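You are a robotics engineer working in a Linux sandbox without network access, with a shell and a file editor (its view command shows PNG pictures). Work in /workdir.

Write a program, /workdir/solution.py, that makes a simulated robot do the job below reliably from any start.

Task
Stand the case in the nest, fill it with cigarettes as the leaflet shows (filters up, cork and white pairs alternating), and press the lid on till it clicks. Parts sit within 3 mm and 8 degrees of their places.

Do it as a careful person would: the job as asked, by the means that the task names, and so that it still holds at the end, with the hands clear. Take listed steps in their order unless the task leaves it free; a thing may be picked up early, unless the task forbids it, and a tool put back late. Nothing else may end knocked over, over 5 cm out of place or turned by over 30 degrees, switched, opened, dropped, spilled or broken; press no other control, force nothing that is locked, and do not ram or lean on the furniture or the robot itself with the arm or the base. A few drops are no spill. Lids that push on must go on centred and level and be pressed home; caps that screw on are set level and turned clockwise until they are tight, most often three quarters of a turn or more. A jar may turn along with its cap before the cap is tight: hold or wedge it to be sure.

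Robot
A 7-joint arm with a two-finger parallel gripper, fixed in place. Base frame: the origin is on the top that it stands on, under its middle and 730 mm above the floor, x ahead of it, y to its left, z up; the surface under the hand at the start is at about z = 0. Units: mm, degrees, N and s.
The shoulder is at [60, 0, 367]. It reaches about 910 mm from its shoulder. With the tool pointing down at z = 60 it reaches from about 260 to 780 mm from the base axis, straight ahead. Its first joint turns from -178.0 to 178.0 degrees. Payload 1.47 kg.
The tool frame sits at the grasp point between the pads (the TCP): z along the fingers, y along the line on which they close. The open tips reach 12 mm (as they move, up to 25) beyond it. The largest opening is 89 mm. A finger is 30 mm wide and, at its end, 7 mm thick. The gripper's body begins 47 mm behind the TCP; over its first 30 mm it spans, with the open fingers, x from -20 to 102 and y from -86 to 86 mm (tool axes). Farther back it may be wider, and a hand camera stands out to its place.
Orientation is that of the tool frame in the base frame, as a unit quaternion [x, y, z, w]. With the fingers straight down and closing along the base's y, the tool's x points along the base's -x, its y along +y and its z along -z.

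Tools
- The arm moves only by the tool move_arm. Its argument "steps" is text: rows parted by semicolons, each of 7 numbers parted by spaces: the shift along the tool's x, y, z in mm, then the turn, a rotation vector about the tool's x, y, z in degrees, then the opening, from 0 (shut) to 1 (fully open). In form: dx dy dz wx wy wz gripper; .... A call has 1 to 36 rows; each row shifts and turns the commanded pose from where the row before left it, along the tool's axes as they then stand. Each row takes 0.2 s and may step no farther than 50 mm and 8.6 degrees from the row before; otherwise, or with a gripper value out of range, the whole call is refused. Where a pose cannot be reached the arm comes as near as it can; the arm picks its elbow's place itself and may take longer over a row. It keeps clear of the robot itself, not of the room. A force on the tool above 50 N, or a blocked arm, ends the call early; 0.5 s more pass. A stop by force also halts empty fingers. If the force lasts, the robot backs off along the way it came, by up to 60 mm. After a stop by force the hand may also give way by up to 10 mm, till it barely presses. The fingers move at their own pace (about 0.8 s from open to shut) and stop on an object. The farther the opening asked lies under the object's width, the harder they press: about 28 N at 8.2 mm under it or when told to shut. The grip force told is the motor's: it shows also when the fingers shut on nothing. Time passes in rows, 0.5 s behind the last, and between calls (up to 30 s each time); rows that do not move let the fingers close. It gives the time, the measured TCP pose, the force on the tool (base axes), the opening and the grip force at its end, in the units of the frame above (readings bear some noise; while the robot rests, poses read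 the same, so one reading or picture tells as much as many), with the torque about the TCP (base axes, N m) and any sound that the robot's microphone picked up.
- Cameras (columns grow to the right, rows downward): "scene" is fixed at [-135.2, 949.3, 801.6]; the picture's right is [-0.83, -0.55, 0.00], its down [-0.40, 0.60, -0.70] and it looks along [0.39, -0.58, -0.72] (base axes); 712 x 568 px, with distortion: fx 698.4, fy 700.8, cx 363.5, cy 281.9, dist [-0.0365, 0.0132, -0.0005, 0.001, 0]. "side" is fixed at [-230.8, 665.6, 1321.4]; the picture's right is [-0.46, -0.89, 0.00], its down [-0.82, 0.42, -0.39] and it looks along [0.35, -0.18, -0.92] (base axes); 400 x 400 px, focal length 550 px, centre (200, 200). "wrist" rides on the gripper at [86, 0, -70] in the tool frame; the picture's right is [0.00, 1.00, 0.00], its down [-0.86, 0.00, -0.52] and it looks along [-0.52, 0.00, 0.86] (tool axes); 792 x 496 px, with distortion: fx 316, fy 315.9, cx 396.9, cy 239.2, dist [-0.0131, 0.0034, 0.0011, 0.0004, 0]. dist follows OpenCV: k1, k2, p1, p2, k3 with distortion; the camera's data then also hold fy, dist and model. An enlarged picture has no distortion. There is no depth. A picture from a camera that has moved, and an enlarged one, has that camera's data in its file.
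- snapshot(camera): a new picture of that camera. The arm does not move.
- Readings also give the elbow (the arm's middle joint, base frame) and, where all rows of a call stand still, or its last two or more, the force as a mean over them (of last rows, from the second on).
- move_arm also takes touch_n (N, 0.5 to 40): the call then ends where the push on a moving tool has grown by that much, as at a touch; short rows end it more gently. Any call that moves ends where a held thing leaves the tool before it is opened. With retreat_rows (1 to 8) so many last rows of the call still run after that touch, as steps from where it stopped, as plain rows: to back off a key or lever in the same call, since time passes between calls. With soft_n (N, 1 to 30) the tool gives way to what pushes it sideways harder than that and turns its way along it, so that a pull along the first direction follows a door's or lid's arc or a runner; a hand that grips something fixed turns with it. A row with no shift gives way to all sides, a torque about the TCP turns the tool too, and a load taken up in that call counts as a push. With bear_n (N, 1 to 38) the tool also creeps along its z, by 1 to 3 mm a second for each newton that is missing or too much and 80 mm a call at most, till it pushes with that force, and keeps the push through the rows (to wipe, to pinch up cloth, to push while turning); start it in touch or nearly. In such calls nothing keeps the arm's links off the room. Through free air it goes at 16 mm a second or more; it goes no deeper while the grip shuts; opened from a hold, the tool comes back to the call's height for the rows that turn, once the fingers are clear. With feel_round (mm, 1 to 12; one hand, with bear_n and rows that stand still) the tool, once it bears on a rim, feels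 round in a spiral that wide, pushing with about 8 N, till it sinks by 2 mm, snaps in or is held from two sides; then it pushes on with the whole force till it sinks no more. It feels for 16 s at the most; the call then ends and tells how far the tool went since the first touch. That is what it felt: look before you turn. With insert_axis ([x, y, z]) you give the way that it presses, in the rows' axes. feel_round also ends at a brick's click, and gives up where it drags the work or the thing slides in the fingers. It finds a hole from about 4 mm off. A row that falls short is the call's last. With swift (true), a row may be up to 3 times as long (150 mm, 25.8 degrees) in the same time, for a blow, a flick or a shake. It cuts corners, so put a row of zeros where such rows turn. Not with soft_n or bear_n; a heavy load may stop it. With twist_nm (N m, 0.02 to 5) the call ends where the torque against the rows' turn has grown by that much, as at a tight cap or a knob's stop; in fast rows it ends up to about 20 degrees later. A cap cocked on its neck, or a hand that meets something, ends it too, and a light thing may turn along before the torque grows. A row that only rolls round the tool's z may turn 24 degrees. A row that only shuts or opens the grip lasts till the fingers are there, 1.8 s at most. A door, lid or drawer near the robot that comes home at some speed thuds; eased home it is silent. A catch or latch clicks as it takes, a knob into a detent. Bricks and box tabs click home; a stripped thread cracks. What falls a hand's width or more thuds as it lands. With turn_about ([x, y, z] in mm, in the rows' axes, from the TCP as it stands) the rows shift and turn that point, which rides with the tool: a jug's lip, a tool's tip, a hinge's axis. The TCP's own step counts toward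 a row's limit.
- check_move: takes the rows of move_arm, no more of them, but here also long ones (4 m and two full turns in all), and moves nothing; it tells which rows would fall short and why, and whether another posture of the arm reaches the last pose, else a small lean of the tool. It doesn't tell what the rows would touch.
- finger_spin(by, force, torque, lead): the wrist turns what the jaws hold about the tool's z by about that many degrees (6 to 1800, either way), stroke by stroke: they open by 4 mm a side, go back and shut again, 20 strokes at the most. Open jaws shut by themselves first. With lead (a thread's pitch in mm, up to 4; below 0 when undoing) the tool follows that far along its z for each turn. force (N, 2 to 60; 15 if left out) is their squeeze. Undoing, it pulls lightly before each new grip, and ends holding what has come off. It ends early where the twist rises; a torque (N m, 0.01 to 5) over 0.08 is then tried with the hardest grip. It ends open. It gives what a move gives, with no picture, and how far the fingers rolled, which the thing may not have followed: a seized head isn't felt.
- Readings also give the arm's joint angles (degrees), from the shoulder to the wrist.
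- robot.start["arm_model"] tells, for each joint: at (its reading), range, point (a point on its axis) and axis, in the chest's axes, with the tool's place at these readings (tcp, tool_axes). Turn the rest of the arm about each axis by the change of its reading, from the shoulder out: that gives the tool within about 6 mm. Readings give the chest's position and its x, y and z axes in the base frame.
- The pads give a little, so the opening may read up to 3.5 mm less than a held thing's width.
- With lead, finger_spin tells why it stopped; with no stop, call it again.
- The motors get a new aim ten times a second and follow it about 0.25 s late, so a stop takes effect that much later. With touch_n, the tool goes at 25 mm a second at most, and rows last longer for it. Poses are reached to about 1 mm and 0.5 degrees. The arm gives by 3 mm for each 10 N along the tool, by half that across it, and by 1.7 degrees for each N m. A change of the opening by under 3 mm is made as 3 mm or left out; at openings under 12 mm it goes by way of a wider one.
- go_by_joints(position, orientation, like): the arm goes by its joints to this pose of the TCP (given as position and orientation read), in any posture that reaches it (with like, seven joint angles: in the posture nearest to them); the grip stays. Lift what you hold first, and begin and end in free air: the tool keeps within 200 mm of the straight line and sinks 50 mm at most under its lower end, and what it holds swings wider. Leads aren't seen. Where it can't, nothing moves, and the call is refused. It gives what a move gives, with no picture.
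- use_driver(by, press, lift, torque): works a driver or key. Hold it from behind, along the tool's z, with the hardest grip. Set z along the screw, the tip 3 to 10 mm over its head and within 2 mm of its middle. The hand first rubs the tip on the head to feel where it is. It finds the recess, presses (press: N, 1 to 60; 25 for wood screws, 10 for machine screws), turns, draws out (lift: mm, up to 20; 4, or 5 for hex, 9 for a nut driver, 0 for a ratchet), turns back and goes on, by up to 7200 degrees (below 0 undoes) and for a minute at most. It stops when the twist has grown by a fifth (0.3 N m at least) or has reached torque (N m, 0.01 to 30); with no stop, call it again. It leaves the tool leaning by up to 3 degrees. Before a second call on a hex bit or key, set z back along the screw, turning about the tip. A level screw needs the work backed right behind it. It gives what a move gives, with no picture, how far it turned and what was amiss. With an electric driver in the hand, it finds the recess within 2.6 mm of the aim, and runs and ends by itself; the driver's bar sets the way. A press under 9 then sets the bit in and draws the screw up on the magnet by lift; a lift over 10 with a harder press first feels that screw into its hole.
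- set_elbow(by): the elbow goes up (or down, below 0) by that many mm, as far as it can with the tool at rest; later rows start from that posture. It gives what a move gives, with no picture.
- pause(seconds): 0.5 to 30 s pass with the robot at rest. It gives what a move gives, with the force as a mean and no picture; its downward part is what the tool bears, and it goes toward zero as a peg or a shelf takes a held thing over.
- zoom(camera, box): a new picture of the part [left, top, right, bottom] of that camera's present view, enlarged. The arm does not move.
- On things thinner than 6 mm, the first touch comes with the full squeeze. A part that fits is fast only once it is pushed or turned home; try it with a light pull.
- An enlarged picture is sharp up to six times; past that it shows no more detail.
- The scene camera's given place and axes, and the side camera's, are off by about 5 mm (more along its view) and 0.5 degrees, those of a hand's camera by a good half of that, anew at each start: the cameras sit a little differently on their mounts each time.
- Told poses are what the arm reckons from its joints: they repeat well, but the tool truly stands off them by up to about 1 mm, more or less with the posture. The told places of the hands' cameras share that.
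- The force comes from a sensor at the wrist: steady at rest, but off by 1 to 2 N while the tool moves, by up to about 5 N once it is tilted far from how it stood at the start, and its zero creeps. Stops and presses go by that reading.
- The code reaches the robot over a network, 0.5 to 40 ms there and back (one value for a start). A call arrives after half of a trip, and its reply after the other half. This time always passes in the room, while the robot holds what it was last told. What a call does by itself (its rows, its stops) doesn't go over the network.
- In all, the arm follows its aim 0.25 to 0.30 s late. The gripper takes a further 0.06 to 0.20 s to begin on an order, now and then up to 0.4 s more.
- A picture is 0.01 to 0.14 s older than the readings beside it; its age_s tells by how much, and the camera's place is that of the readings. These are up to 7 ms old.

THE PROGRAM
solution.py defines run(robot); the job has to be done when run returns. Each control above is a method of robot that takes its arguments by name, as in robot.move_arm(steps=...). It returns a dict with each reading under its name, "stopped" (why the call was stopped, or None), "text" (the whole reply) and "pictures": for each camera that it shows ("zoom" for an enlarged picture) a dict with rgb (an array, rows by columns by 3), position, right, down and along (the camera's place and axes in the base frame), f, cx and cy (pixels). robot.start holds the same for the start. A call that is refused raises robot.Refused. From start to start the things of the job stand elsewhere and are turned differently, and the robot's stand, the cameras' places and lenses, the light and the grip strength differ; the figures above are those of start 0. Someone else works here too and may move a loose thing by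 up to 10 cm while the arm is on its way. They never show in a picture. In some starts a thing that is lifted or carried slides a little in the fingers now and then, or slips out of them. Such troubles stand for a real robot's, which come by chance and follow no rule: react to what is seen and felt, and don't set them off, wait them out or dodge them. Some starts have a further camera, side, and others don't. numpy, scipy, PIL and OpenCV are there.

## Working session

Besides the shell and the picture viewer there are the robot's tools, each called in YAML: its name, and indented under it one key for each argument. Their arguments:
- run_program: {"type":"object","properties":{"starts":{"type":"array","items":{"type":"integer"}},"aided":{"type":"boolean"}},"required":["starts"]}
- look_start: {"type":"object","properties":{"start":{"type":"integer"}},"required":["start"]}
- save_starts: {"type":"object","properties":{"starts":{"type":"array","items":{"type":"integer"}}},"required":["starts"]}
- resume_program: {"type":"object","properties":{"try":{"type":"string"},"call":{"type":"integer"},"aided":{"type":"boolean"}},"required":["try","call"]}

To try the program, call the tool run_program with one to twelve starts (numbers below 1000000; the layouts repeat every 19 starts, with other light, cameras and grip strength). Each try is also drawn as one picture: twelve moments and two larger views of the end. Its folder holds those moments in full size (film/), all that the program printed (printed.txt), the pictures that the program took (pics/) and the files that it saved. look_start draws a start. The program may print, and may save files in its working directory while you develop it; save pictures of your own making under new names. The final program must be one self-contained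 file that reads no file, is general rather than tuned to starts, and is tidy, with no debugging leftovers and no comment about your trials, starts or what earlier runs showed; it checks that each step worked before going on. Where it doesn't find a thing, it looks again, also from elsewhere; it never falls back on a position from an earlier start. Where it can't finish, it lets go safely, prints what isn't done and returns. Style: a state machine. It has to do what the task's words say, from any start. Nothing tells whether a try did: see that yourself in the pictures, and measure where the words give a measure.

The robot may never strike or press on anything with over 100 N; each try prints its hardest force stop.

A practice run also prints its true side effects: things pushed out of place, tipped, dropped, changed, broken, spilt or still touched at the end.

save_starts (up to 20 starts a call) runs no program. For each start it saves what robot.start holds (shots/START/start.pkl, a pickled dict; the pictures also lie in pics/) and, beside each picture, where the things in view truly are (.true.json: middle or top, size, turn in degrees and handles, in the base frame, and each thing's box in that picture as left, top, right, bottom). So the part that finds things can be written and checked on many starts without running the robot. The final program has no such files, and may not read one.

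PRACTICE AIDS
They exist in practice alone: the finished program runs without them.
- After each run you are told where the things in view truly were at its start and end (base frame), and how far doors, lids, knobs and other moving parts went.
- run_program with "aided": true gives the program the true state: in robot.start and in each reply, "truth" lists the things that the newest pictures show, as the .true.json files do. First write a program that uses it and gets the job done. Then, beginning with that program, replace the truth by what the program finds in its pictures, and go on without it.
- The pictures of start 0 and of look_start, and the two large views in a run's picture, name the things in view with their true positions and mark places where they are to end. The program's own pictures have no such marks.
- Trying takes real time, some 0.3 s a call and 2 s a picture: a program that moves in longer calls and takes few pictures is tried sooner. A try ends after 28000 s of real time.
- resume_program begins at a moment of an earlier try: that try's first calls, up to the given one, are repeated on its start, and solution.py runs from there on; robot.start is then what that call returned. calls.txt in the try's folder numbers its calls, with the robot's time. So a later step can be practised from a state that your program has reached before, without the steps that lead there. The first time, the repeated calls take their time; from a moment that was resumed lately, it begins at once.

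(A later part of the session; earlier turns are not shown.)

```bash
cd /workdir/dev && cat p1_geometry.py p2_arm.py
```

```text
"""Stand a cigarette case in its nest, fill it as the leaflet shows and press the lid on.

Lengths are in mm, angles in degrees and forces in N. A pose is a 4 x 4 matrix in the base frame.
"""
import contextlib
import copy
import functools
import itertools

import cv2
import numpy as np
from scipy.spatial.transform import Rotation


class Setback(Exception):
    """A step did not work; the job looks again and tries anew."""


class Dropped(Setback):
    """The thing in the fingers is gone."""


# ---------------------------------------------------------------- geometry

UP = np.array([0.0, 0.0, 1.0])


def turn(vector):
    return cv2.Rodrigues(np.radians(np.asarray(vector, float)))[0]


def turn_vector(matrix):
    return Rotation.from_matrix(matrix).as_rotvec(degrees=True)


def turn_onto(a, b):
    """The shortest turn that takes direction a to direction b."""
    axis = np.cross(a, b)
    sine = np.linalg.norm(axis)
    return turn(axis / max(sine, 1e-9) * np.degrees(np.arctan2(sine, a @ b)))


def pose(axes=np.eye(3), place=(0, 0, 0)):
    result = np.eye(4)
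    result[:3, :3], result[:3, 3] = axes, place
    return result


def flat_pose(x, y, z, yaw):
    return pose(turn([0, 0, yaw]), (x, y, z))


def levelled(frame, height):
    """The pose stood upright, about the point that lies at that height on its z axis."""
    return flat_pose(*carry(frame, UP * height) - UP * height, bearing(frame[:3, 0]))


def shifted(frame, by):
    return pose(frame[:3, :3], frame[:3, 3] + by)


def inverse(frame):
    return pose(frame[:3, :3].T, -frame[:3, :3].T @ frame[:3, 3])


def carry(frame, points):
    return np.asarray(points, float) @ frame[:3, :3].T + frame[:3, 3]


def nudged(frame, step):
    """The pose moved by step: a shift and a turn, both along its own axes."""
    return frame @ pose(turn(step[3:]), step[:3])


def raised(frame, by):
    return shifted(frame, UP * by)


def backed(tool, by):
    return shifted(tool, -tool[:3, 2] * by)


def gap(a, b):
    """The distance and the angle between two poses."""
    return np.linalg.norm(a[:3, 3] - b[:3, 3]), np.linalg.norm(turn_vector(a[:3, :3].T @ b[:3, :3]))


def wrap(angle):
    return (angle + 180) % 360 - 180


def bearing(vector):
    return np.degrees(np.arctan2(vector[1], vector[0]))


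def level(angle):
    return np.array([np.cos(np.radians(angle)), np.sin(np.radians(angle)), 0.0])


def tilt(frame):
    return np.degrees(np.arccos(np.clip(frame[2, 2], -1, 1)))


def hand_axes(heading, pitch=0.0):
    """Tool axes with the camera on the side of heading; a positive pitch raises the camera."""
    return turn([0, 0, heading]) @ np.diag([1.0, -1, -1]) @ turn([0, pitch, 0])


def between(start, goal, share):
    twist = turn_vector(start[:3, :3].T @ goal[:3, :3])
    return pose(start[:3, :3] @ turn(twist * share), start[:3, 3] + (goal[:3, 3] - start[:3, 3]) * share)


def line(start, goal, step=40.0, step_angle=7.5):
    """Poses along the straight way from start (left out) to goal."""
    distance, angle = gap(start, goal)
    count = int(max(1, np.ceil(distance / step), np.ceil(angle / step_angle)))
    return [between(start, goal, share) for share in np.arange(1, count + 1) / count]


class Box:
    """A block between two corners, given in a frame of its own."""

    def __init__(self, low, high, frame=np.eye(4)):
        low, high = np.array(low, float), np.array(high, float)
        self.low, self.high = np.minimum(low, high), np.maximum(low, high)
        self.frame, self.back = frame, inverse(frame)
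        self.half, self.middle = (self.high - self.low) / 2, (self.high + self.low) / 2

    def at(self, frame):
        return Box(self.low, self.high, frame @ self.frame)

    def grown(self, by):
        return Box(self.low - by, self.high + by, self.frame)

    def bounds(self):
        """The lowest and the highest corner of the upright block that just holds it."""
        middle, half = carry(self.frame, self.middle), np.abs(self.frame[:3, :3]) @ self.half
        return middle - half, middle + half

    def corners(self):
        return carry(self.frame, list(itertools.product(*zip(self.low, self.high))))

    def distance(self, points):
        """How far the points are from the block; below zero inside it."""
        out = np.abs(carry(self.back, points) - self.middle) - self.half
        return np.linalg.norm(np.maximum(out, 0), axis=-1) + np.minimum(out.max(-1), 0)

    def hides(self, eye, points, slack=0.0):
        """Whether the block, shrunk by slack, lies between the eye and each point."""
        origin = carry(self.back, eye)
        rays = carry(self.back, points) - origin
        rays[np.abs(rays) < 1e-9] = 1e-9
        a, b = (self.low + slack - origin) / rays, (self.high - slack - origin) / rays
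        enter, leave = np.minimum(a, b).max(-1), np.maximum(a, b).min(-1)
        return (enter < leave) & (enter < 1) & (leave > 0)

    def faces(self, spacing):
        """For each face: points spread over it, its normal and the area that a point stands for."""
        counts = np.maximum(1, np.round(2 * self.half / spacing)).astype(int)
        for axis, side in itertools.product(range(3), (-1, 1)):
            ticks = [self.low[k] + 2 * self.half[k] * (np.arange(counts[k]) + 0.5) / counts[k] for k in range(3)]
            ticks[axis] = [self.middle[axis] + side * self.half[axis]]
            points = carry(self.frame, list(itertools.product(*ticks)))
            yield points, self.frame[:3, axis] * side, 4 * np.delete(self.half, axis).prod() / len(points)

    def skin(self, spacing):
        """Points all over the block's surface, its edges included."""
        counts = np.ceil(2 * self.half / spacing).astype(int) + 1
        grid = np.stack(np.meshgrid(*map(np.linspace, self.low, self.high, counts)), -1).reshape(-1, 3)
        return carry(self.frame, grid[((grid == self.low) | (grid == self.high)).any(1)])


def cube(middle, half):
    return Box(middle - half, middle + half)


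def block(x, y, z_low, z_high, at=(0, 0)):
    """An upright block of x by y about the point at."""
    return Box((at[0] - x / 2, at[1] - y / 2, z_low), (at[0] + x / 2, at[1] + y / 2, z_high))


# ---------------------------------------------------------------- the robot

FULL_OPENING = 88.9
CAMERA_MOUNT = pose(np.array([[0, 1, 0], [-0.8566, 0, -0.516], [-0.516, 0, 0.8566]]).T, (86.3, 0, -70.2))
ROBOT_STAND = [Box((-135, -152, 0), (158, 215, 101)), block(90, 90, 100, 400, at=(60, 0)),
               block(50, 50, 100, 1200, at=(-96, 160))]
HAND_BODY = [Box((-21, -52, -78), (21, 52, -47)), Box((-30, -52, -110), (30, 52, -78)),
             Box((-39, -56, -175), (39, 56, -110)), Box((-56, -18, -135), (-30, 18, -80)),
             Box((70, -20, -97), (104, 20, -56)), Box((30, -10, -130), (75, 10, -80))]
EASY_LOW = np.array([-170, -110, -170, 33, -115, -70, -168])
EASY_HIGH = np.array([170, 112, 170, 178, 115, 150, 168])


def finger_reach(opening):
    """How far the finger tips stand beyond the TCP; the fingers swing on links."""
    return np.sqrt(55.0 ** 2 - (opening / 2 - 9) ** 2) - 29.9


def finger_boxes(opening):
    pad, tip = opening / 2, finger_reach(opening)
    parts = [(15, 0, 7, 18, 0), (15, 0, 14, 40, 18), (16, 0, 27, 52, 38), (12, -12, 42, 85, 52)]
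    return [Box((-x, side * (pad + inner), tip - back), (x, side * (pad + outer), tip - front))
            for x, inner, outer, back, front in parts for side in (-1, 1)]


def hand_boxes(opening):
    return finger_boxes(opening) + HAND_BODY


def skin_balls(boxes, spacing, radius):
    """Rows of x, y, z and a radius: balls that cover the blocks' surfaces."""
    points = np.vstack([box.skin(spacing) for box in boxes])
    return np.c_[points, np.full(len(points), radius)]


def carry_balls(frame, balls):
    return np.c_[carry(frame, balls[:, :3]), balls[:, 3]]


@functools.cache
def hand_balls(opening):
    return np.vstack([skin_balls(finger_boxes(opening), 7, 0), skin_balls(HAND_BODY, 12, 5)])


class Kinematics:
    """The arm as robot.start describes it, for trying out motions before they are made."""

    def __init__(self, start):
        model = start["arm_model"]
        chest = np.array(start["chest position"])
        self.rest = np.array(model["at"])
        self.points, self.axes = np.array(model["point"]) + chest, np.array(model["axis"])
        self.tool = pose(Rotation.from_matrix(np.array(model["tool_axes"]).T).as_matrix(), model["tcp"] + chest)
        self.shoulder = self.points[0]

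    def forward(self, joints):
        """The tool's pose, and a point on each joint's axis with that axis."""
        axes, place = np.eye(3), np.zeros(3)
        points, directions = np.zeros((7, 3)), np.zeros((7, 3))
        for k, angle in enumerate(joints - self.rest):
            points[k], directions[k] = axes @ self.points[k] + place, axes @ self.axes[k]
            axes = axes @ turn(self.axes[k] * angle)
            place = points[k] - axes @ self.points[k]
        return pose(axes, place) @ self.tool, points, directions

    def solve(self, goal, joints, rounds=8):
        """Joint angles for the pose that are near the given ones; None where the arm is not at ease."""
        for _ in range(rounds):
            tool, points, axes = self.forward(joints)
            error = np.r_[(goal[:3, 3] - tool[:3, 3]) / 300, cv2.Rodrigues(goal[:3, :3] @ tool[:3, :3].T)[0][:, 0]]
            if np.linalg.norm(error) < 0.003:
                return joints if ((joints > EASY_LOW) & (joints < EASY_HIGH)).all() else None
            jacobian = np.vstack([np.cross(axes, tool[:3, 3] - points).T / 300, axes.T])
            step = jacobian.T @ np.linalg.solve(jacobian @ jacobian.T + 1e-4 * np.eye(6), error)
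            joints = joints + np.degrees(step) * min(1, 0.35 / np.abs(step).max())
        return None

    def plain_posture(self, goal):
        """Joint angles for the pose with the elbow up, or None."""
        azimuth = bearing(goal[:3, 3] - self.shoulder)
        roll = wrap(azimuth - bearing(np.cross(UP, goal[:3, 1])))
        return self.solve(goal, np.array([azimuth, 15, 0, 115, 0, 50, roll]), rounds=25)

    def links(self, joints):
        """Balls that cover the elbow, the forearm and the wrist."""
        tool, points, axes = self.forward(joints)
        forearm = points[4] - np.linspace(0, 340, 9)[:, None] * axes[4]
        wrist = carry(tool, [(0, 0, -190), (0, 0, -225), (0, 0, -260)])
        return np.c_[np.vstack([points[3], forearm, wrist]), np.r_[68, 64, 64, np.full(7, 56), 44, 50, 50]]

    def upper_arm(self, joints):
        """Blocks that hold the upper arm and the elbow, with room to spare."""
        return [cube(point, 105) for point in np.linspace(self.shoulder, self.links(joints)[0, :3], 3)]

    def swing(self, start, goal):
        """Poses that go round the shoulder from start to goal and keep the last joint off its stop."""
        def polar(frame):
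            out = frame[:3, 3] - self.shoulder
            axes = turn([0, 0, -bearing(out)]) @ frame[:3, :3]
            lean = turn_onto(-UP, axes[:, 2])
            return np.r_[bearing(out), np.hypot(*out[:2]), frame[2, 3], bearing(lean.T @ axes[:, 0]), turn_vector(lean)]

        def part_way(s):
            azimuth, radius, height, heading, *lean = a + (b - a) * s
            place = np.r_[self.shoulder[:2], height] + level(azimuth) * radius
            return pose(turn([0, 0, azimuth]) @ turn(lean) @ hand_axes(heading), place)

        a, b = polar(start), polar(goal)
        steps = np.array([gap(part_way(s), part_way(s + 0.125)) for s in np.arange(8) / 8]).max(0) * 8
        count = int(max(1, np.ceil(steps[0] / 40), np.ceil(steps[1] / 7.5)))
        return [part_way(s) for s in np.arange(1, count + 1) / count]


class Arm:
    """Moves the tool along lists of poses and keeps the newest readings."""

    def __init__(self, robot):
        self.robot = robot
        self.kinematics = Kinematics(robot.start)
        self.clicks = 0
        self.holding = False
        self.read(robot.start)
        self.aim, self.opening = self.tool, min(self.width, FULL_OPENING)

    @property
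    def frame(self):
        """The pose on which a held thing rides."""
        return self.tool

    @property
    def empty(self):
        """Whether the fingers have got to the opening that was asked without meeting anything."""
        return self.width < self.opening + 1.3 and self.grip_force < 1

    def read(self, reply):
        self.tool = pose(Rotation.from_quat(reply["orientation"]).as_matrix(), reply["position"])
        self.joints = np.array(reply["joint angles"])
        self.force = np.array(reply["contact_force"])
        self.width, self.grip_force = reply["width"], reply["gripper_force"]
        self.stopped = reply["stopped"]
        self.clicks += any(sound in str(reply.get("heard")) for sound in ("snap", "click"))

    def rows(self, poses):
        rows = []
        for before, after in zip([self.aim] + poses, poses):
            step = inverse(before) @ after
            numbers = [*step[:3, 3], *turn_vector(step[:3, :3]), min(1, self.opening / FULL_OPENING)]
            rows.append(" ".join(f"{number:.4f}" for number in numbers))
        return "; ".join(rows)

    def follow(self, poses, **options):
        """Go through the poses; False where the robot stopped early.

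        The rows count from the commanded pose, which is not told. aim estimates it: a reading in free air
        scatters round it, and after a stop it lies where the tool got."""
        while poses:
            poses = line(self.aim, poses[0], 48, 8.4) + poses[1:]
            part, poses = poses[:36], poses[36:]
            self.read(self.robot.move_arm(steps=self.rows(part), **options))
            distance, angle = gap(self.tool, part[-1])
            stopped = self.stopped or distance > 15 or angle > 4
            free = np.linalg.norm(self.force) < 5
            if stopped or (free and (distance > 2.5 or angle > 1)):
                self.aim = self.tool
            else:
                self.aim = between(part[-1], self.tool, 0.3 * free)
            if self.holding:
                self.check_hold(stopped)
            if stopped:
                return False
        return True

    def check_hold(self, wait):
        """Raise Dropped if the fingers have closed on nothing; wait gives them the time to do so."""
        if wait:
            self.rest()
        if self.empty:
            self.holding = False
            raise Dropped("the thing slipped out of the fingers")

    def move(self, goal, step=25.0, **options):
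        """Take the tool straight to the goal; False where it was stopped."""
        return self.follow(line(self.aim, goal, step), **options)

    def slide(self, by, step=25.0, **options):
        return self.move(shifted(self.aim, by), step, **options)

    def open_to(self, opening):
        self.holding, self.opening = False, opening
        self.follow([self.aim])

    def grip(self, width, squeeze, slack):
        """Shut the fingers on a thing of that width; False where they found nothing, or more than slack beyond it."""
        self.open_to(width - squeeze)
        self.holding = not self.empty and self.width < width + slack
        return self.holding

    def rest(self, seconds=0.5):
        self.read(self.robot.pause(seconds=seconds))

    def untwist(self, goal, like):
        """Go by the joints to a pose in free air, and end in the posture like."""
        with contextlib.suppress(self.robot.Refused):
            self.read(self.robot.go_by_joints(position=goal[:3, 3].tolist(), like=like.tolist(),
                                              orientation=Rotation.from_matrix(goal[:3, :3]).as_quat().tolist()))
            self.aim = self.tool
```

```bash
cd /workdir/dev && cat p3_shapes.py
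```

```text
# ---------------------------------------------------------------- the things

CIGARETTE_LENGTH, CIGARETTE_WIDTH, FILTER_LENGTH = 100.0, 8.0, 30.0
CELL_PITCH, CELL_MOUTH = 12.6, 11.3
CASE_WIDTH, CASE_DEPTH, CASE_SHOULDER, CASE_HEIGHT, CASE_FLOOR = 72.5, 34.8, 60.0, 72.0, 4.0
LID_HEIGHT = 48.0
NEST_FLOOR, NEST_HEIGHT = 14.0, 36.0
BOARD_TOP, RACK_TOP = 11.0, 46.0
HALF_TURN = flat_pose(0, 0, 0, 180)
CASE_SEAT = flat_pose(0, 0, NEST_FLOOR, 0)
LID_SEAT = flat_pose(0, 0, CASE_SHOULDER, 0)
# The leaflet's pattern, by column and row, in the order of its steps.
CELLS = {(column, row): "white" if column % 2 else "cork" for column in (-2, 0, 2, -1, 1) for row in (-1, 1)}


def rectangle(x, y, z, at=(0, 0)):
    corners = [(at[0] + i * x / 2, at[1] + j * y / 2, z) for i, j in ((-1, -1), (1, -1), (1, 1), (-1, 1))]
    return list(zip(corners, corners[1:] + corners[:1]))


def posts(x, y, z_low, z_high):
    return [((i * x / 2, j * y / 2, z_low), (i * x / 2, j * y / 2, z_high)) for i in (-1, 1) for j in (-1, 1)]


class Grasp:
    """A way to hold a thing, from the tool's axes and the middle of the finger tips in the thing's frame.

    tool is where the hand goes, held is where it is once the fingers have shut. With a skew the two differ:
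    the hand comes in aslant, and the pads tip the thing as they shut."""

    def __init__(self, axes, tips, width, worth, play=16, skew=0):
        self.held = pose(axes, tips - axes[:, 2] * finger_reach(width))
        pads = pose(place=(0, 0, finger_reach(width) - 9))
        self.tool = self.held @ pads @ pose(turn([skew, 0, 0])) @ inverse(pads) if skew else self.held
        self.width, self.opening, self.worth, self.skew = width, min(width + play, FULL_OPENING), worth, skew


def points_along(edges):
    """Rows of a point and a direction, spread along straight edges."""
    rows = []
    for a, b in np.array(edges, float):
        length = np.linalg.norm(b - a)
        rows += [np.r_[a + (b - a) / length * along, (b - a) / length]
                 for along in np.linspace(1.8, length - 1.8, max(2, int(length / 2.5)))]
    return np.array(rows).reshape(-1, 6)


class Shape:
    """What a thing looks like: solid blocks, painted patches and sharp edges, all in its own frame."""

    rests = [np.eye(4)]
    twins = [np.eye(4), HALF_TURN]
    floors = (0, 0)
    telltale = None

    def __init__(self, name, solids, spacing, edges=(), mark=None):
        self.name = name
        self.boxes = [box for box, _ in solids]
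        self.corners = np.vstack([box.corners() for box in self.boxes])
        self.middle = (self.corners.min(0) + self.corners.max(0)) / 2
        self.radius = np.linalg.norm(self.corners - self.middle, axis=1).max()
        self.upended = pose(turn([180, 0, 0]), 2 * self.middle * (0, 1, 1))
        self.patches = {}
        for box, paint in solids:
            for points, normal, area in box.faces(spacing):
                bare = np.min([other.distance(points + normal * 0.5) for other in self.boxes], axis=0) > 0
                for point in points[bare]:
                    self.add_patch(point, normal * area, mark(point, normal, paint) if mark else paint)
        self.sharp_edges = self.all_edges = points_along(edges)

    def add_patch(self, point, facing, paint):
        """A spot of paint; facing is its normal times its weight."""
        if paint:
            self.patches.setdefault(paint, []).append(np.r_[point, facing])

    def add_apron(self, x, y, spacing, paint):
        """Expect that paint on the table along a rectangle round the thing."""
        for a, b in np.array(rectangle(x, y, 0)):
            for point in np.linspace(a, b, int(np.linalg.norm(b - a) / spacing), endpoint=False):
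                self.add_patch(point, UP * spacing ** 2, paint)

    def solids(self, frame):
        return [box.at(frame) for box in self.boxes]

    def outline(self, eye, rough):
        """Points on the edges, and the edges' directions there; rounded edges serve for a rough fit only."""
        return np.hsplit(self.all_edges if rough else self.sharp_edges, 2)

    def pinched(self, across, opening):
        """The shape as it looks between fingers that have shut to that opening, along the direction across."""
        axis, scale, shape = np.abs(across).argmax(), np.ones(6), copy.copy(self)
        scale[axis] = np.clip(opening / np.ptp(self.corners[:, axis]), 0.94, 1)
        middle = np.r_[self.middle, 0, 0, 0]
        shape.sharp_edges = shape.all_edges = (self.sharp_edges - middle) * scale + middle
        shape.boxes = [Box(*(np.array([box.low, box.high]) - self.middle) * scale[:3] + self.middle)
                       for box in self.boxes]
        return shape

    def centre(self, frame):
        return carry(frame, self.middle)

    def nearest_twin(self, frame, other):
        """Of the poses that look the same as frame, the one that is turned least from the other."""
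        return min((frame @ twin for twin in self.twins), key=lambda twin: gap(twin, other)[1])

    def alike(self, frame, other):
        """Whether two poses are about the same."""
        return gap(frame, other)[0] < 2 * self.radius + 30 and np.less(
            gap(self.nearest_twin(frame, other), other), (30, 15)).all()

    def resting(self, rest, x, y, yaw, floor=0.0):
        """The pose in which it lies on the floor in the way of rest, with its middle over x, y."""
        frame = flat_pose(0, 0, 0, yaw) @ rest
        return shifted(frame, np.r_[[x, y] - self.centre(frame)[:2], floor - carry(frame, self.corners)[:, 2].min()])


class Packet(Shape):
    """The case or its lid. The frame is in the middle of the lower end, with x along the width.

    It is held lightly, since a lid that has been dented no longer fits."""

    rests = [np.eye(4), pose(turn([90, 0, 0])), pose(turn([0, 90, 0])), pose(turn([180, 0, 0]))]
    floors = (0, BOARD_TOP + 1)
    telltale = ("navy or gold", 35, 55)
    squeeze, slack = 4.5, 5

    def grasps(self):
        """The ways to take it by two opposite faces of its blue part."""
        body, grasps = self.boxes[0], []
        variants = [*itertools.product((11, 17, 25, 32), (0, -9, 9), (16, 8), (0,)),
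                    *itertools.product((17, 24), (0,), (20,), (-14, -7, 7, 14))]
        for axis, side, angle in itertools.product(range(3), (-1, 1), np.arange(0, 360, 7.5)):
            across, width = np.eye(3)[axis] * side, np.ptp(self.corners[:, axis])
            ahead = turn(across * angle) @ np.eye(3)[axis - 1]
            axes = np.c_[np.cross(across, ahead), across, ahead]
            surface = body.middle - ahead * (body.half / np.maximum(np.abs(ahead), 1e-6)).min()
            for depth, aside, play, skew in variants:
                tips = surface + ahead * depth + axes[:, 0] * aside
                tips[axis] = self.middle[axis]
                worth = (2, 0, -6)[axis] - abs(depth - 25) / 4 - abs(aside) / 3 - (play < 16) * 4 - abs(skew)
                grasps.append(Grasp(axes, tips, width, worth, play, skew))
        return grasps


class Cigarette(Shape):
    """Its frame is at the lit end, with z towards the filter."""

    rests = [pose(turn([90, 0, 0]))]
    twins = [flat_pose(0, 0, 0, angle) for angle in range(0, 360, 15)]
    squeeze, slack = 3, 1.8

    def __init__(self, kind):
        super().__init__(kind + " cigarette", [(block(7, 7, 0, CIGARETTE_LENGTH), None)], 50)
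        self.kind = kind

    def grasps(self):
        """The ways to take it: from an end, near an end with a corner of the fingers, or across."""
        ways = [(pitch, UP * (CIGARETTE_LENGTH - 18), 0, 16) for pitch in (0, 10, 20, 30, 45, -15, -30)]
        for pitch, beyond, play in itertools.product((35, 45, 55, 65, -45, -55), (3, 1.7), (16, 8)):
            tips = np.sign(pitch) * (level(0) * beyond - 15 * hand_axes(0, pitch)[:, 0]) + UP * (CIGARETTE_LENGTH - 14)
            ways.append((pitch, tips, 2 * beyond - 14 - (play < 16) * 4, play))
        for height, pitch, play in itertools.product((55, 70, 85, 96, 104), (90, -90), (16, 8)):
            tips = UP * height + 3 * hand_axes(0, pitch)[:, 2]
            ways.append((pitch, tips, -10 - (height - 50) / 15 - (play < 16) * 4, play))
        turns = [end @ twin for end in (np.eye(4), self.upended) for twin in self.twins]
        return [Grasp(frame[:3, :3] @ hand_axes(0, pitch), carry(frame, tips), CIGARETTE_WIDTH, worth, play)
                for frame in turns for pitch, tips, worth, play in ways]

    def squared(self, frame):
        """The same pose, rolled so that its y axis is level."""
        return pose(turn([0, 0, bearing(frame[:3, 2])]) @ turn([0, tilt(frame), 0]), frame[:3, 3])

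    def outline(self, eye, rough):
        radius, ahead = CIGARETTE_WIDTH / 2, bearing(eye)
        spread = np.degrees(np.arccos(min(1, radius / np.hypot(*eye[:2]))))
        points = [level(ahead + side * spread) * radius + UP * z for side in (-1, 1) for z in np.arange(2, 99, 2.5)]
        directions = [UP] * len(points)
        for z in (0, CIGARETTE_LENGTH - FILTER_LENGTH, CIGARETTE_LENGTH):
            end_seen = (z == 0 and eye[2] < 0) or (z == CIGARETTE_LENGTH and eye[2] > z)
            for angle in ahead + np.linspace(-55, 55, 19) + 180 * end_seen:
                points.append(level(angle) * radius + UP * z)
                directions.append(level(angle + 90))
        return np.array(points), np.array(directions)


def cell_seat(column, row):
    """The pose of a cigarette in a cell, in the case's frame."""
    return pose(place=(column * CELL_PITCH, row * CELL_PITCH / 2, CASE_FLOOR))


def make_case():
    def mark(point, normal, paint):
        label = paint == "blue" and abs(normal[1]) > 0.5 and abs(point[0]) < 29 and 16 < point[2] < 37
        return "label" if label else paint

    edges = rectangle(CASE_WIDTH, CASE_DEPTH, 0) + rectangle(CASE_WIDTH, CASE_DEPTH, CASE_SHOULDER)
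    edges += posts(CASE_WIDTH, CASE_DEPTH, 0, CASE_SHOULDER) + rectangle(66.1, 28.2, CASE_SHOULDER)
    edges += posts(66.1, 28.2, CASE_SHOULDER, 69) + rectangle(64.2, 26.3, CASE_HEIGHT)
    for cell in CELLS:
        edges += rectangle(CELL_MOUTH, CELL_MOUTH, CASE_HEIGHT, cell_seat(*cell)[:2, 3])
    solids = [(block(CASE_WIDTH, CASE_DEPTH, 0, CASE_SHOULDER), "blue"),
              (block(66, 28, CASE_SHOULDER, CASE_HEIGHT), "gold")]
    return Packet("case", solids, 6, edges, mark)


def make_lid():
    def mark(point, normal, paint):
        if abs(normal[1]) > 0.5 and abs(point[0]) < 29 and 29 < point[2] < 38:
            return "print"
        if abs(normal[1]) > 0.5 and abs(point[0]) < 5 and 7 < point[2] < 21:
            return None
        return "hollow" if normal[2] < -0.5 else paint

    edges = rectangle(CASE_WIDTH, CASE_DEPTH, 0) + rectangle(CASE_WIDTH, CASE_DEPTH, LID_HEIGHT)
    edges += posts(CASE_WIDTH, CASE_DEPTH, 0, LID_HEIGHT)
    lid = Packet("lid", [(block(CASE_WIDTH, CASE_DEPTH, 0, LID_HEIGHT), "blue")], 6, edges, mark)
    for side, x, z in itertools.product((-1, 1), (-2, 2), (11, 14, 17)):
        lid.add_patch((x, side * CASE_DEPTH / 2, z), (0, side * 70, 0), "gold")
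    return lid


def make_nest():
    edges = rectangle(90.7, 53, NEST_HEIGHT) + rectangle(79.3, 41.4, NEST_HEIGHT)
    nest = Shape("nest", [(block(140, 96, 0, 12), "grey"), (block(90.7, 53, 12, NEST_HEIGHT), "grey")], 9, edges)
    nest.all_edges = points_along(edges + rectangle(139.4, 95.4, 11.5))
    nest.telltale = ("grey", 20, 100)
    nest.add_apron(175, 131, 12, "table")
    return nest


def make_stand(kind):
    rows, places = {"cork": ((-40, 40), (-55, 0, 55)), "white": ((40,), (-75, -25, 25, 75))}[kind]
    solids, edges = [(block(210, 160, 0, BOARD_TOP), "wood")], rectangle(210, 160, BOARD_TOP)
    for row in rows:
        solids.append((block(places[-1] * 2 + 40, 24, BOARD_TOP, RACK_TOP, (0, row)), "wood"))
        edges += rectangle(places[-1] * 2 + 40, 24, RACK_TOP, (0, row))
    stand = Shape(kind + " stand", solids, 14, edges)
    stand.add_apron(245, 195, 16, "table")
    stand.kind, stand.twins, stand.telltale = kind, Shape.twins[:len(rows)], ("wood", 15, 150)
    stand.slots = [flat_pose(x, y, BOARD_TOP, 0) for y in rows for x in places]
    for slot, z, angle in itertools.product(stand.slots, range(44, 100, 8), (0, 90, 180, 270)):
        paint = FILTER_PAINT[kind] if z > CIGARETTE_LENGTH - FILTER_LENGTH else "paper"
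        stand.add_patch(carry(slot, UP * z), level(angle) * 250, paint + " stick")
    return stand


def make_leaflet():
    """Its frame is at the middle of the lower edge, with y towards the back."""
    sheet = pose(turn([-27.3, 0, 0]))
    solids = [(Box((-210, 0, 0), (210, 5, 298), sheet), None), (Box((-210, 0, 0), (210, 190, 5)), None)]
    leaflet = Shape("leaflet", solids, 200)
    for x, z in itertools.product(np.arange(-222, 223, 12), np.arange(-18, 320, 12)):
        edge = min(210 - abs(x), z, 298 - z)
        if z > 0 and abs(edge) < 19:
            leaflet.add_patch(carry(sheet, (x, 0, z)), -sheet[:3, 1] * 144, "paper" if edge > 0 else "not paper")
        elif z < 0:
            leaflet.add_patch((x, z, 0), UP * 144, "table")
        elif x % 36 == 6 and z % 36 == 6:
            leaflet.add_patch(carry(sheet, (x, 0, z)), -sheet[:3, 1] * 400, "paper")
    return leaflet


FILTER_PAINT = {"cork": "cork", "white": "paper"}
CASE, LID, NEST, LEAFLET = make_case(), make_lid(), make_nest(), make_leaflet()
LID_MOUTH = Shape("mouth", [(LID.boxes[0], None)], 50, rectangle(66.7, 29, 0))
STANDS = {kind: make_stand(kind) for kind in FILTER_PAINT}
CIGARETTES = {kind: Cigarette(kind) for kind in FILTER_PAINT}
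```

```bash
cd /workdir/dev && cat p6_planner.py
```

```text
# ---------------------------------------------------------------- planning

APPROACH, HOVER, TALLEST, HIGH = 55.0, 70.0, 112.0, 400.0
FREE_AZIMUTHS = (-120, 100)


def clearance(balls, boxes, enough=25.0, floor=0.0):
    """The least distance from the balls to the blocks and the table, counted up to enough."""
    bottoms = balls[:, 2] - balls[:, 3]
    least = min(enough, bottoms.min() - floor)
    low, high = (balls[:, :3] - balls[:, 3:]).min(0) - enough, (balls[:, :3] + balls[:, 3:]).max(0) + enough
    for box in boxes:
        if (box.bounds[0] < high).all() and (box.bounds[1] > low).all():
            near = balls[bottoms < box.bounds[1][2] + enough]
            least = min(least, (box.distance(near[:, :3]) - near[:, 3]).min())
    return least


def room(poses, balls, boxes, **limits):
    """The least clearance of balls that ride on the tool, over all these poses of it."""
    return min(clearance(carry_balls(tool, balls), boxes, **limits) for tool in poses)


@functools.cache
def sweep_balls(opening, width=None):
    """The room that the hand needs to come in open, and then to shut on that width."""
    hand = hand_balls(opening)
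    shut = [skin_balls(finger_boxes(width), 7, 0)] if width else []
    return np.vstack([hand, hand - (0, 0, APPROACH / 2, 0), *shut])


class Planner:
    """Chooses grasps and ways that the arm can reach and that touch nothing."""

    def __init__(self, arm, bench):
        self.arm, self.bench, self.kinematics = arm, bench, arm.kinematics
        self.random = np.random.default_rng(0)
        self.whim = 0.0

    def load(self, thing, grip):
        return carry_balls(grip, skin_balls(self.bench.bulk(thing), 7, 0))

    def posture_at(self, tool, boxes):
        """The plain posture for a pose; None if there is none, or if the arm is not clear in it."""
        joints = self.kinematics.plain_posture(tool)
        return None if joints is None or clearance(self.kinematics.links(joints), boxes) < 12 else joints

    def posture_along(self, poses, joints, boxes):
        """The joint angles at the end of the poses; None if the arm cannot follow them or is not clear."""
        least = min(12, clearance(self.kinematics.links(joints), boxes) - 3)
        for frame in poses:
            joints = self.kinematics.solve(frame, joints)
            if joints is None or clearance(self.kinematics.links(joints), boxes) < least:
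                return None
        return joints

    def way(self, start, joints, goal, balls, boxes, spare=1.0):
        """Poses from start to goal, up, round and down; or None."""
        def free(poses, floor=0.0):
            return room(poses, balls, boxes, floor=floor)

        def climbs(frame, height):
            """Up to two free ways up from the pose: plumb, slanting inwards or outwards, or back along the fingers."""
            if height <= frame[2, 3]:
                return [[frame]]
            out, least = level(bearing(frame[:3, 3] - self.kinematics.shoulder)), min(8, free([frame]) - 0.5)
            slants = (UP, UP - 0.6 * out, UP + 0.6 * out, frame[:3, 2] / min(frame[2, 2], -0.6))
            lines = ([frame] + line(frame, shifted(frame, (height - frame[2, 3]) * slant)) for slant in slants)
            ways = (poses for poses in lines if free(poses[-1:], TALLEST) >= 18 and free(poses) >= least
                    and self.posture_at(poses[-1], boxes) is not None)
            return list(itertools.islice(ways, 2))

        if free([goal]) < spare:
            return None
        for height in (0, 190, 240, 290, 350, 420):
            ups = climbs(start, height)
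            for up, down in itertools.product(ups, climbs(goal, height) if ups else ()):
                across = self.kinematics.swing(up[-1], down[-1])
                poses = up[1:] + across + down[-2::-1]
                clear = free(up[-1:] + across, TALLEST * (len(across) > 2)) >= 18
                if clear and self.posture_along(poses, joints, boxes) is not None:
                    return poses
        return None

    def route(self, goal, spare=1.0, opening=None):
        """A way from where the tool is to the goal, for the hand and what it holds; or None."""
        bench, arm = self.bench, self.arm
        balls = hand_balls(arm.opening if opening is None else opening)
        if bench.held:
            balls = np.vstack([balls, self.load(bench.held, bench.held.local)])
        return self.way(arm.aim, arm.joints, goal, balls, bench.obstacles(), spare)

    def strain(self, tools):
        """For many tool poses at once: how awkward each is for the arm; infinite if out of the question."""
        lean = np.degrees(np.arccos(np.clip(-tools[..., 2, 2], -1, 1)))
        wrist = tools[..., :3, 3] - 300 * tools[..., :3, 2] - self.kinematics.shoulder
        stretch = np.linalg.norm(wrist, axis=-1)
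        roll = np.abs(wrap(np.degrees(np.arctan2(wrist[..., 1], wrist[..., 0])
                                      - np.arctan2(tools[..., 0, 1], -tools[..., 1, 1]))))
        cost = lean / 10 + np.maximum(stretch - 660, 0) / 10 + np.maximum(300 - stretch, 0) / 15
        cost += roll / 150 + np.maximum(roll - 130, 0) / 8
        return np.where((lean < 68) & (stretch > 170) & (stretch < 750) & (roll < 170), cost, np.inf)

    def stance(self, tool, grasp, rise, boxes):
        """What it costs to stand at a grasp, back off from it and rise, with the joint angles; or None."""
        sweep = carry_balls(tool, sweep_balls(grasp.opening, grasp.width))
        spare = clearance(sweep, boxes, enough=10)
        joints = self.posture_at(tool, boxes) if spare > 0.6 else None
        if joints is None or any(self.posture_along(line(tool, end), joints, boxes) is None
                                 for end in (backed(tool, APPROACH), raised(tool, rise))):
            return None
        return 10 - spare + self.bench.ground.depth(sweep) / 3, joints

    def choose(self, thing, goals, sight=None, skew=False):
        """The best grasp that serves both where the thing is and at one of the goals, with that goal; or None.

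        sight is a point that the hand's camera should see on the way down. skew allows grasps that tip the thing."""
        grasps = [grasp for grasp in thing.shape.grasps if skew or not grasp.skew]
        bulk, boxes = self.bench.bulk(thing), self.bench.obstacles(*self.bench.pack(thing))
        picks, holds = thing.frame @ [grasp.tool for grasp in grasps], np.array([grasp.held for grasp in grasps])
        costs = self.strain(picks) - [grasp.worth for grasp in grasps] + self.whim * self.random.random(len(grasps))
        usable = np.flatnonzero(costs < np.inf)
        costs = costs[usable] + self.strain(np.array(goals)[:, None] @ holds[usable])

        @functools.cache
        def picking(k):
            own = room([grasps[k].tool], sweep_balls(grasps[k].opening), bulk, floor=-np.inf)
            return self.stance(picks[k], grasps[k], thing.rise, boxes) if own > 2.5 else None

        @functools.cache
        def reachable(k):
            return bool(self.route(backed(picks[k], APPROACH), opening=grasps[k].opening))

        best, lowest, trials, hopeless = None, np.inf, 0, set()
        for g, n in zip(*np.unravel_index(np.argsort(costs, axis=None), costs.shape)):
            k = usable[n]
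            if costs[g, n] >= lowest or trials > (100 if best else 1500):
                break
            kind = (g, holds[k, :3, :3].tobytes())
            if kind in hopeless or not picking(k) or costs[g, n] + picking(k)[0] >= lowest:
                continue
            trials += 1
            tool = goals[g] @ holds[k]
            placing = self.stance(tool, grasps[k], HOVER, boxes)
            if placing:
                eye = carry(raised(tool, HOVER / 2), CAMERA_MOUNT[:3, 3])
                blind = sight is not None and any(box.hides(eye, sight[None])[0] for box in boxes)
                cost = costs[g, n] + picking(k)[0] + placing[0] + 4 * blind
                if cost >= lowest:
                    continue
                balls = np.vstack([hand_balls(grasps[k].width), self.load(thing, inverse(holds[k]))])
                lifted = raised(picks[k], thing.rise)
                if reachable(k) and self.way(lifted, picking(k)[1], raised(tool, HOVER), balls, boxes):
                    best, lowest = (grasps[k], goals[g]), cost
                else:
                    hopeless.add(kind)
                    trials += 30
        return best

    def placing(self, goals, grasp):
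        """The best of the goals that the held thing can be brought to; or None."""
        tools = np.array(goals) @ inverse(self.bench.held.local)
        costs = self.strain(tools)
        for k in np.argsort(costs)[:np.isfinite(costs).sum()]:
            if self.stance(tools[k], grasp, HOVER, self.bench.obstacles()) and self.route(raised(tools[k], HOVER)):
                return goals[k]
        return None

    def waystations(self, thing):
        """Lists of poses where the thing can be set down to be taken anew, the more useful list first."""
        shape, shoulder = thing.shape, self.kinematics.shoulder
        spots = self.bench.free_spots(shoulder, thing)
        if isinstance(shape, Cigarette):
            twins = shape.twins[::2]
            slots = [seat for base, seat in self.bench.seats(thing) if base in self.bench.stands]
            standing = [slot @ twin for slot in slots for twin in twins]
        else:
            twins = shape.twins
            standing = [shape.resting(np.eye(4), *spot[:2], yaw) for spot in spots for yaw in range(0, 360, 30)]
        lying = [shape.resting(pose(turn([90, 0, 0])) @ twin, *spot[:2], bearing(spot - shoulder) + yaw, 0.7)
                 for spot in spots for twin in twins for yaw in (60, 90, 120, 240, 270, 300)]
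        filled = len(self.bench.pack(thing)) > 1
        return [goals for goals in (standing, [] if filled else lying) if goals]

    def leads_on(self, thing, place, goals):
        """Whether the thing could be taken from that place to one of the goals."""
        frame, base = thing.frame, thing.base
        thing.put(place)
        plan = self.choose(thing, goals)
        thing.put(frame, base)
        return plan is not None

    def detour(self, thing, goals):
        """A grasp and a waystation, if possible one from which the thing gets nearer to the goals; or None."""
        stopgap, lists = None, self.waystations(thing)
        for skew, (rank, places) in itertools.product((False, True), enumerate(lists)):
            useless = thing.frame
            for _ in range(10):
                places = [place for place in places if not thing.shape.alike(place, useless)]
                plan = places and self.choose(thing, places, skew=skew)
                if not plan:
                    break
                if self.leads_on(thing, plan[1], sum(lists[:rank], goals)):
                    return plan
                stopgap, useless = stopgap or plan, plan[1]
        return stopgap

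    def push_needed(self, thing, ahead):
        """How far a cigarette has to go that way to where it can be taken, and a little more; None if it is barred."""
        boxes, havens = self.bench.obstacles(thing), sum(self.waystations(thing), [])
        axis = carry(thing.frame, STATIONS[:, None] * UP)
        for length in range(25, 200, 15):
            if min(box.distance(axis + ahead * length).min() for box in boxes) < 0:
                break
            if all(self.leads_on(thing, shifted(thing.frame, ahead * way), havens) for way in (length - 10, length)):
                return length
        return None

    def stroke(self, thing):
        """Two tool poses between which the shut fingers push a cigarette to where it can be taken; or None."""
        boxes, options = self.bench.obstacles(thing), []
        for quarter in range(4):
            heading = bearing(thing.frame[:3, 2]) + 90 * quarter
            ahead, left, push = level(heading), level(heading + 90), self.push_needed(thing, level(heading))
            if push is None:
                continue
            flank = thing.centre - ahead * CIGARETTE_WIDTH / 2
            tail = flank if quarter % 2 else carry(thing.frame, UP * CIGARETTE_LENGTH * quarter / 2)
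            cost = push / 20 + 3 * (quarter % 2) + self.bench.ground.depth(thing.corners + ahead * push)
            leans, asides = (0, -15, 15, -30, 30, -45, 45), (0, -0.6, 0.6, -0.9, 0.9)
            for swivel, drag, roll, aside in itertools.product(range(0, 360, 90), leans, leans, asides):
                axes = turn(left * drag) @ turn(ahead * roll) @ hand_axes(heading + swivel)
                length, width, height = np.abs(np.array([ahead, left, UP]) @ axes[:, :2]) @ (15, 7)
                run_up = 5 + max(drag, 0) / 4
                tips = tail - (length + run_up) * ahead + aside * width * left + (height - 1.5) * UP
                start = pose(axes, tips - axes[:, 2] * finger_reach(0))
                fingers = block(30, 14, 0, finger_reach(0)).at(start)
                if fingers.distance(tail - ahead * np.arange(40)[:, None]).min() < 1:
                    awkward = self.strain(start) + 2 * abs(aside) - min(drag, 0) / 5 - quarter % 2 * width / 4
                    options.append((cost + awkward, start, shifted(start, ahead * (run_up + push))))
        for cost, start, end in sorted(options, key=lambda option: option[0]):
            poses = [backed(start, APPROACH / 2), start, *line(start, end, 15)]
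            if cost < np.inf and room(poses, hand_balls(0), boxes) > 2:
                joints = self.posture_at(start, boxes)
                feasible = joints is not None and self.posture_along(poses, joints, boxes) is not None
                if feasible and self.route(poses[0], opening=0):
                    return start, end
        return None

    def viewpoints(self, target, distance, turns, pitch=0):
        """For each turn away from straight out: tool poses from which the hand's camera sees the target."""
        azimuth = bearing(target - self.kinematics.shoulder)
        aside = CAMERA_MOUNT[0, 3] - 0.34 * (distance - CAMERA_MOUNT[2, 3])
        for angle in turns:
            upright = hand_axes(azimuth + angle, pitch)
            leaning = [turn(level(azimuth - 90) * lean) @ upright for lean in (0, 15, 30, 45, -20)]
            tools = [pose(axes, target - axes @ (aside, 0, distance)) for axes in leaning]
            yield [tool for tool in tools if not any(box.hides(carry(tool, CAMERA_MOUNT[:3, 3]), target[None])[0]
                                                     for box in self.bench.screens())]

    def straighten(self):
        """The elbow drifts aside as the tool moves. Set it right by the joints, where the empty hand has room."""
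        arm, boxes = self.arm, self.bench.obstacles()
        plain = self.posture_at(arm.aim, boxes)
        if self.bench.held or (plain is not None and abs(plain[2] - arm.joints[2]) < 35):
            return
        balls = hand_balls(arm.opening)
        least = min(8, room([arm.aim], balls, boxes) - 0.5)
        for lift in (line(arm.aim, raised(arm.aim, rise)) for rise in (0, 70, 150)):
            joints, plain = self.posture_along(lift, arm.joints, boxes), self.posture_at(lift[-1], boxes)
            if joints is None or plain is None or room(lift, balls, boxes) < least:
                continue
            sway = [self.kinematics.forward(angles)[0] for angles in np.linspace(joints, plain, 12)]
            if room(sway, balls, boxes, enough=45) > 40:
                if arm.follow(lift):
                    arm.untwist(lift[-1], plain)
                return

    def go(self, goals, spare=1.0):
        """Take the tool to the first goal that has a free way and that much room to spare; False if none has."""
        self.straighten()
        route = next(filter(None, (self.route(goal, spare) for goal in goals)), None)
        if route and not self.arm.follow(route):
            raise Setback("the arm was stopped on its way")
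        return bool(route)

    def go_home(self, azimuth=None):
        """Rise above everything and take up the plain posture."""
        arm, shoulder = self.arm, self.kinematics.shoulder
        out = arm.tool[:3, 3] - shoulder
        azimuth = np.clip(bearing(out) if azimuth is None else azimuth, *FREE_AZIMUTHS)
        homes = [pose(hand_axes(azimuth, 28), np.r_[shoulder[:2], HIGH] + level(azimuth) * radius)
                 for radius in (400, 470, 540)]
        if not self.go(homes):
            arm.slide(UP * max(0, HIGH - arm.tool[2, 3]) - level(bearing(out)) * max(0, np.hypot(*out[:2]) - 600), 40)
            arm.untwist(homes[0], self.kinematics.plain_posture(homes[0]))
```

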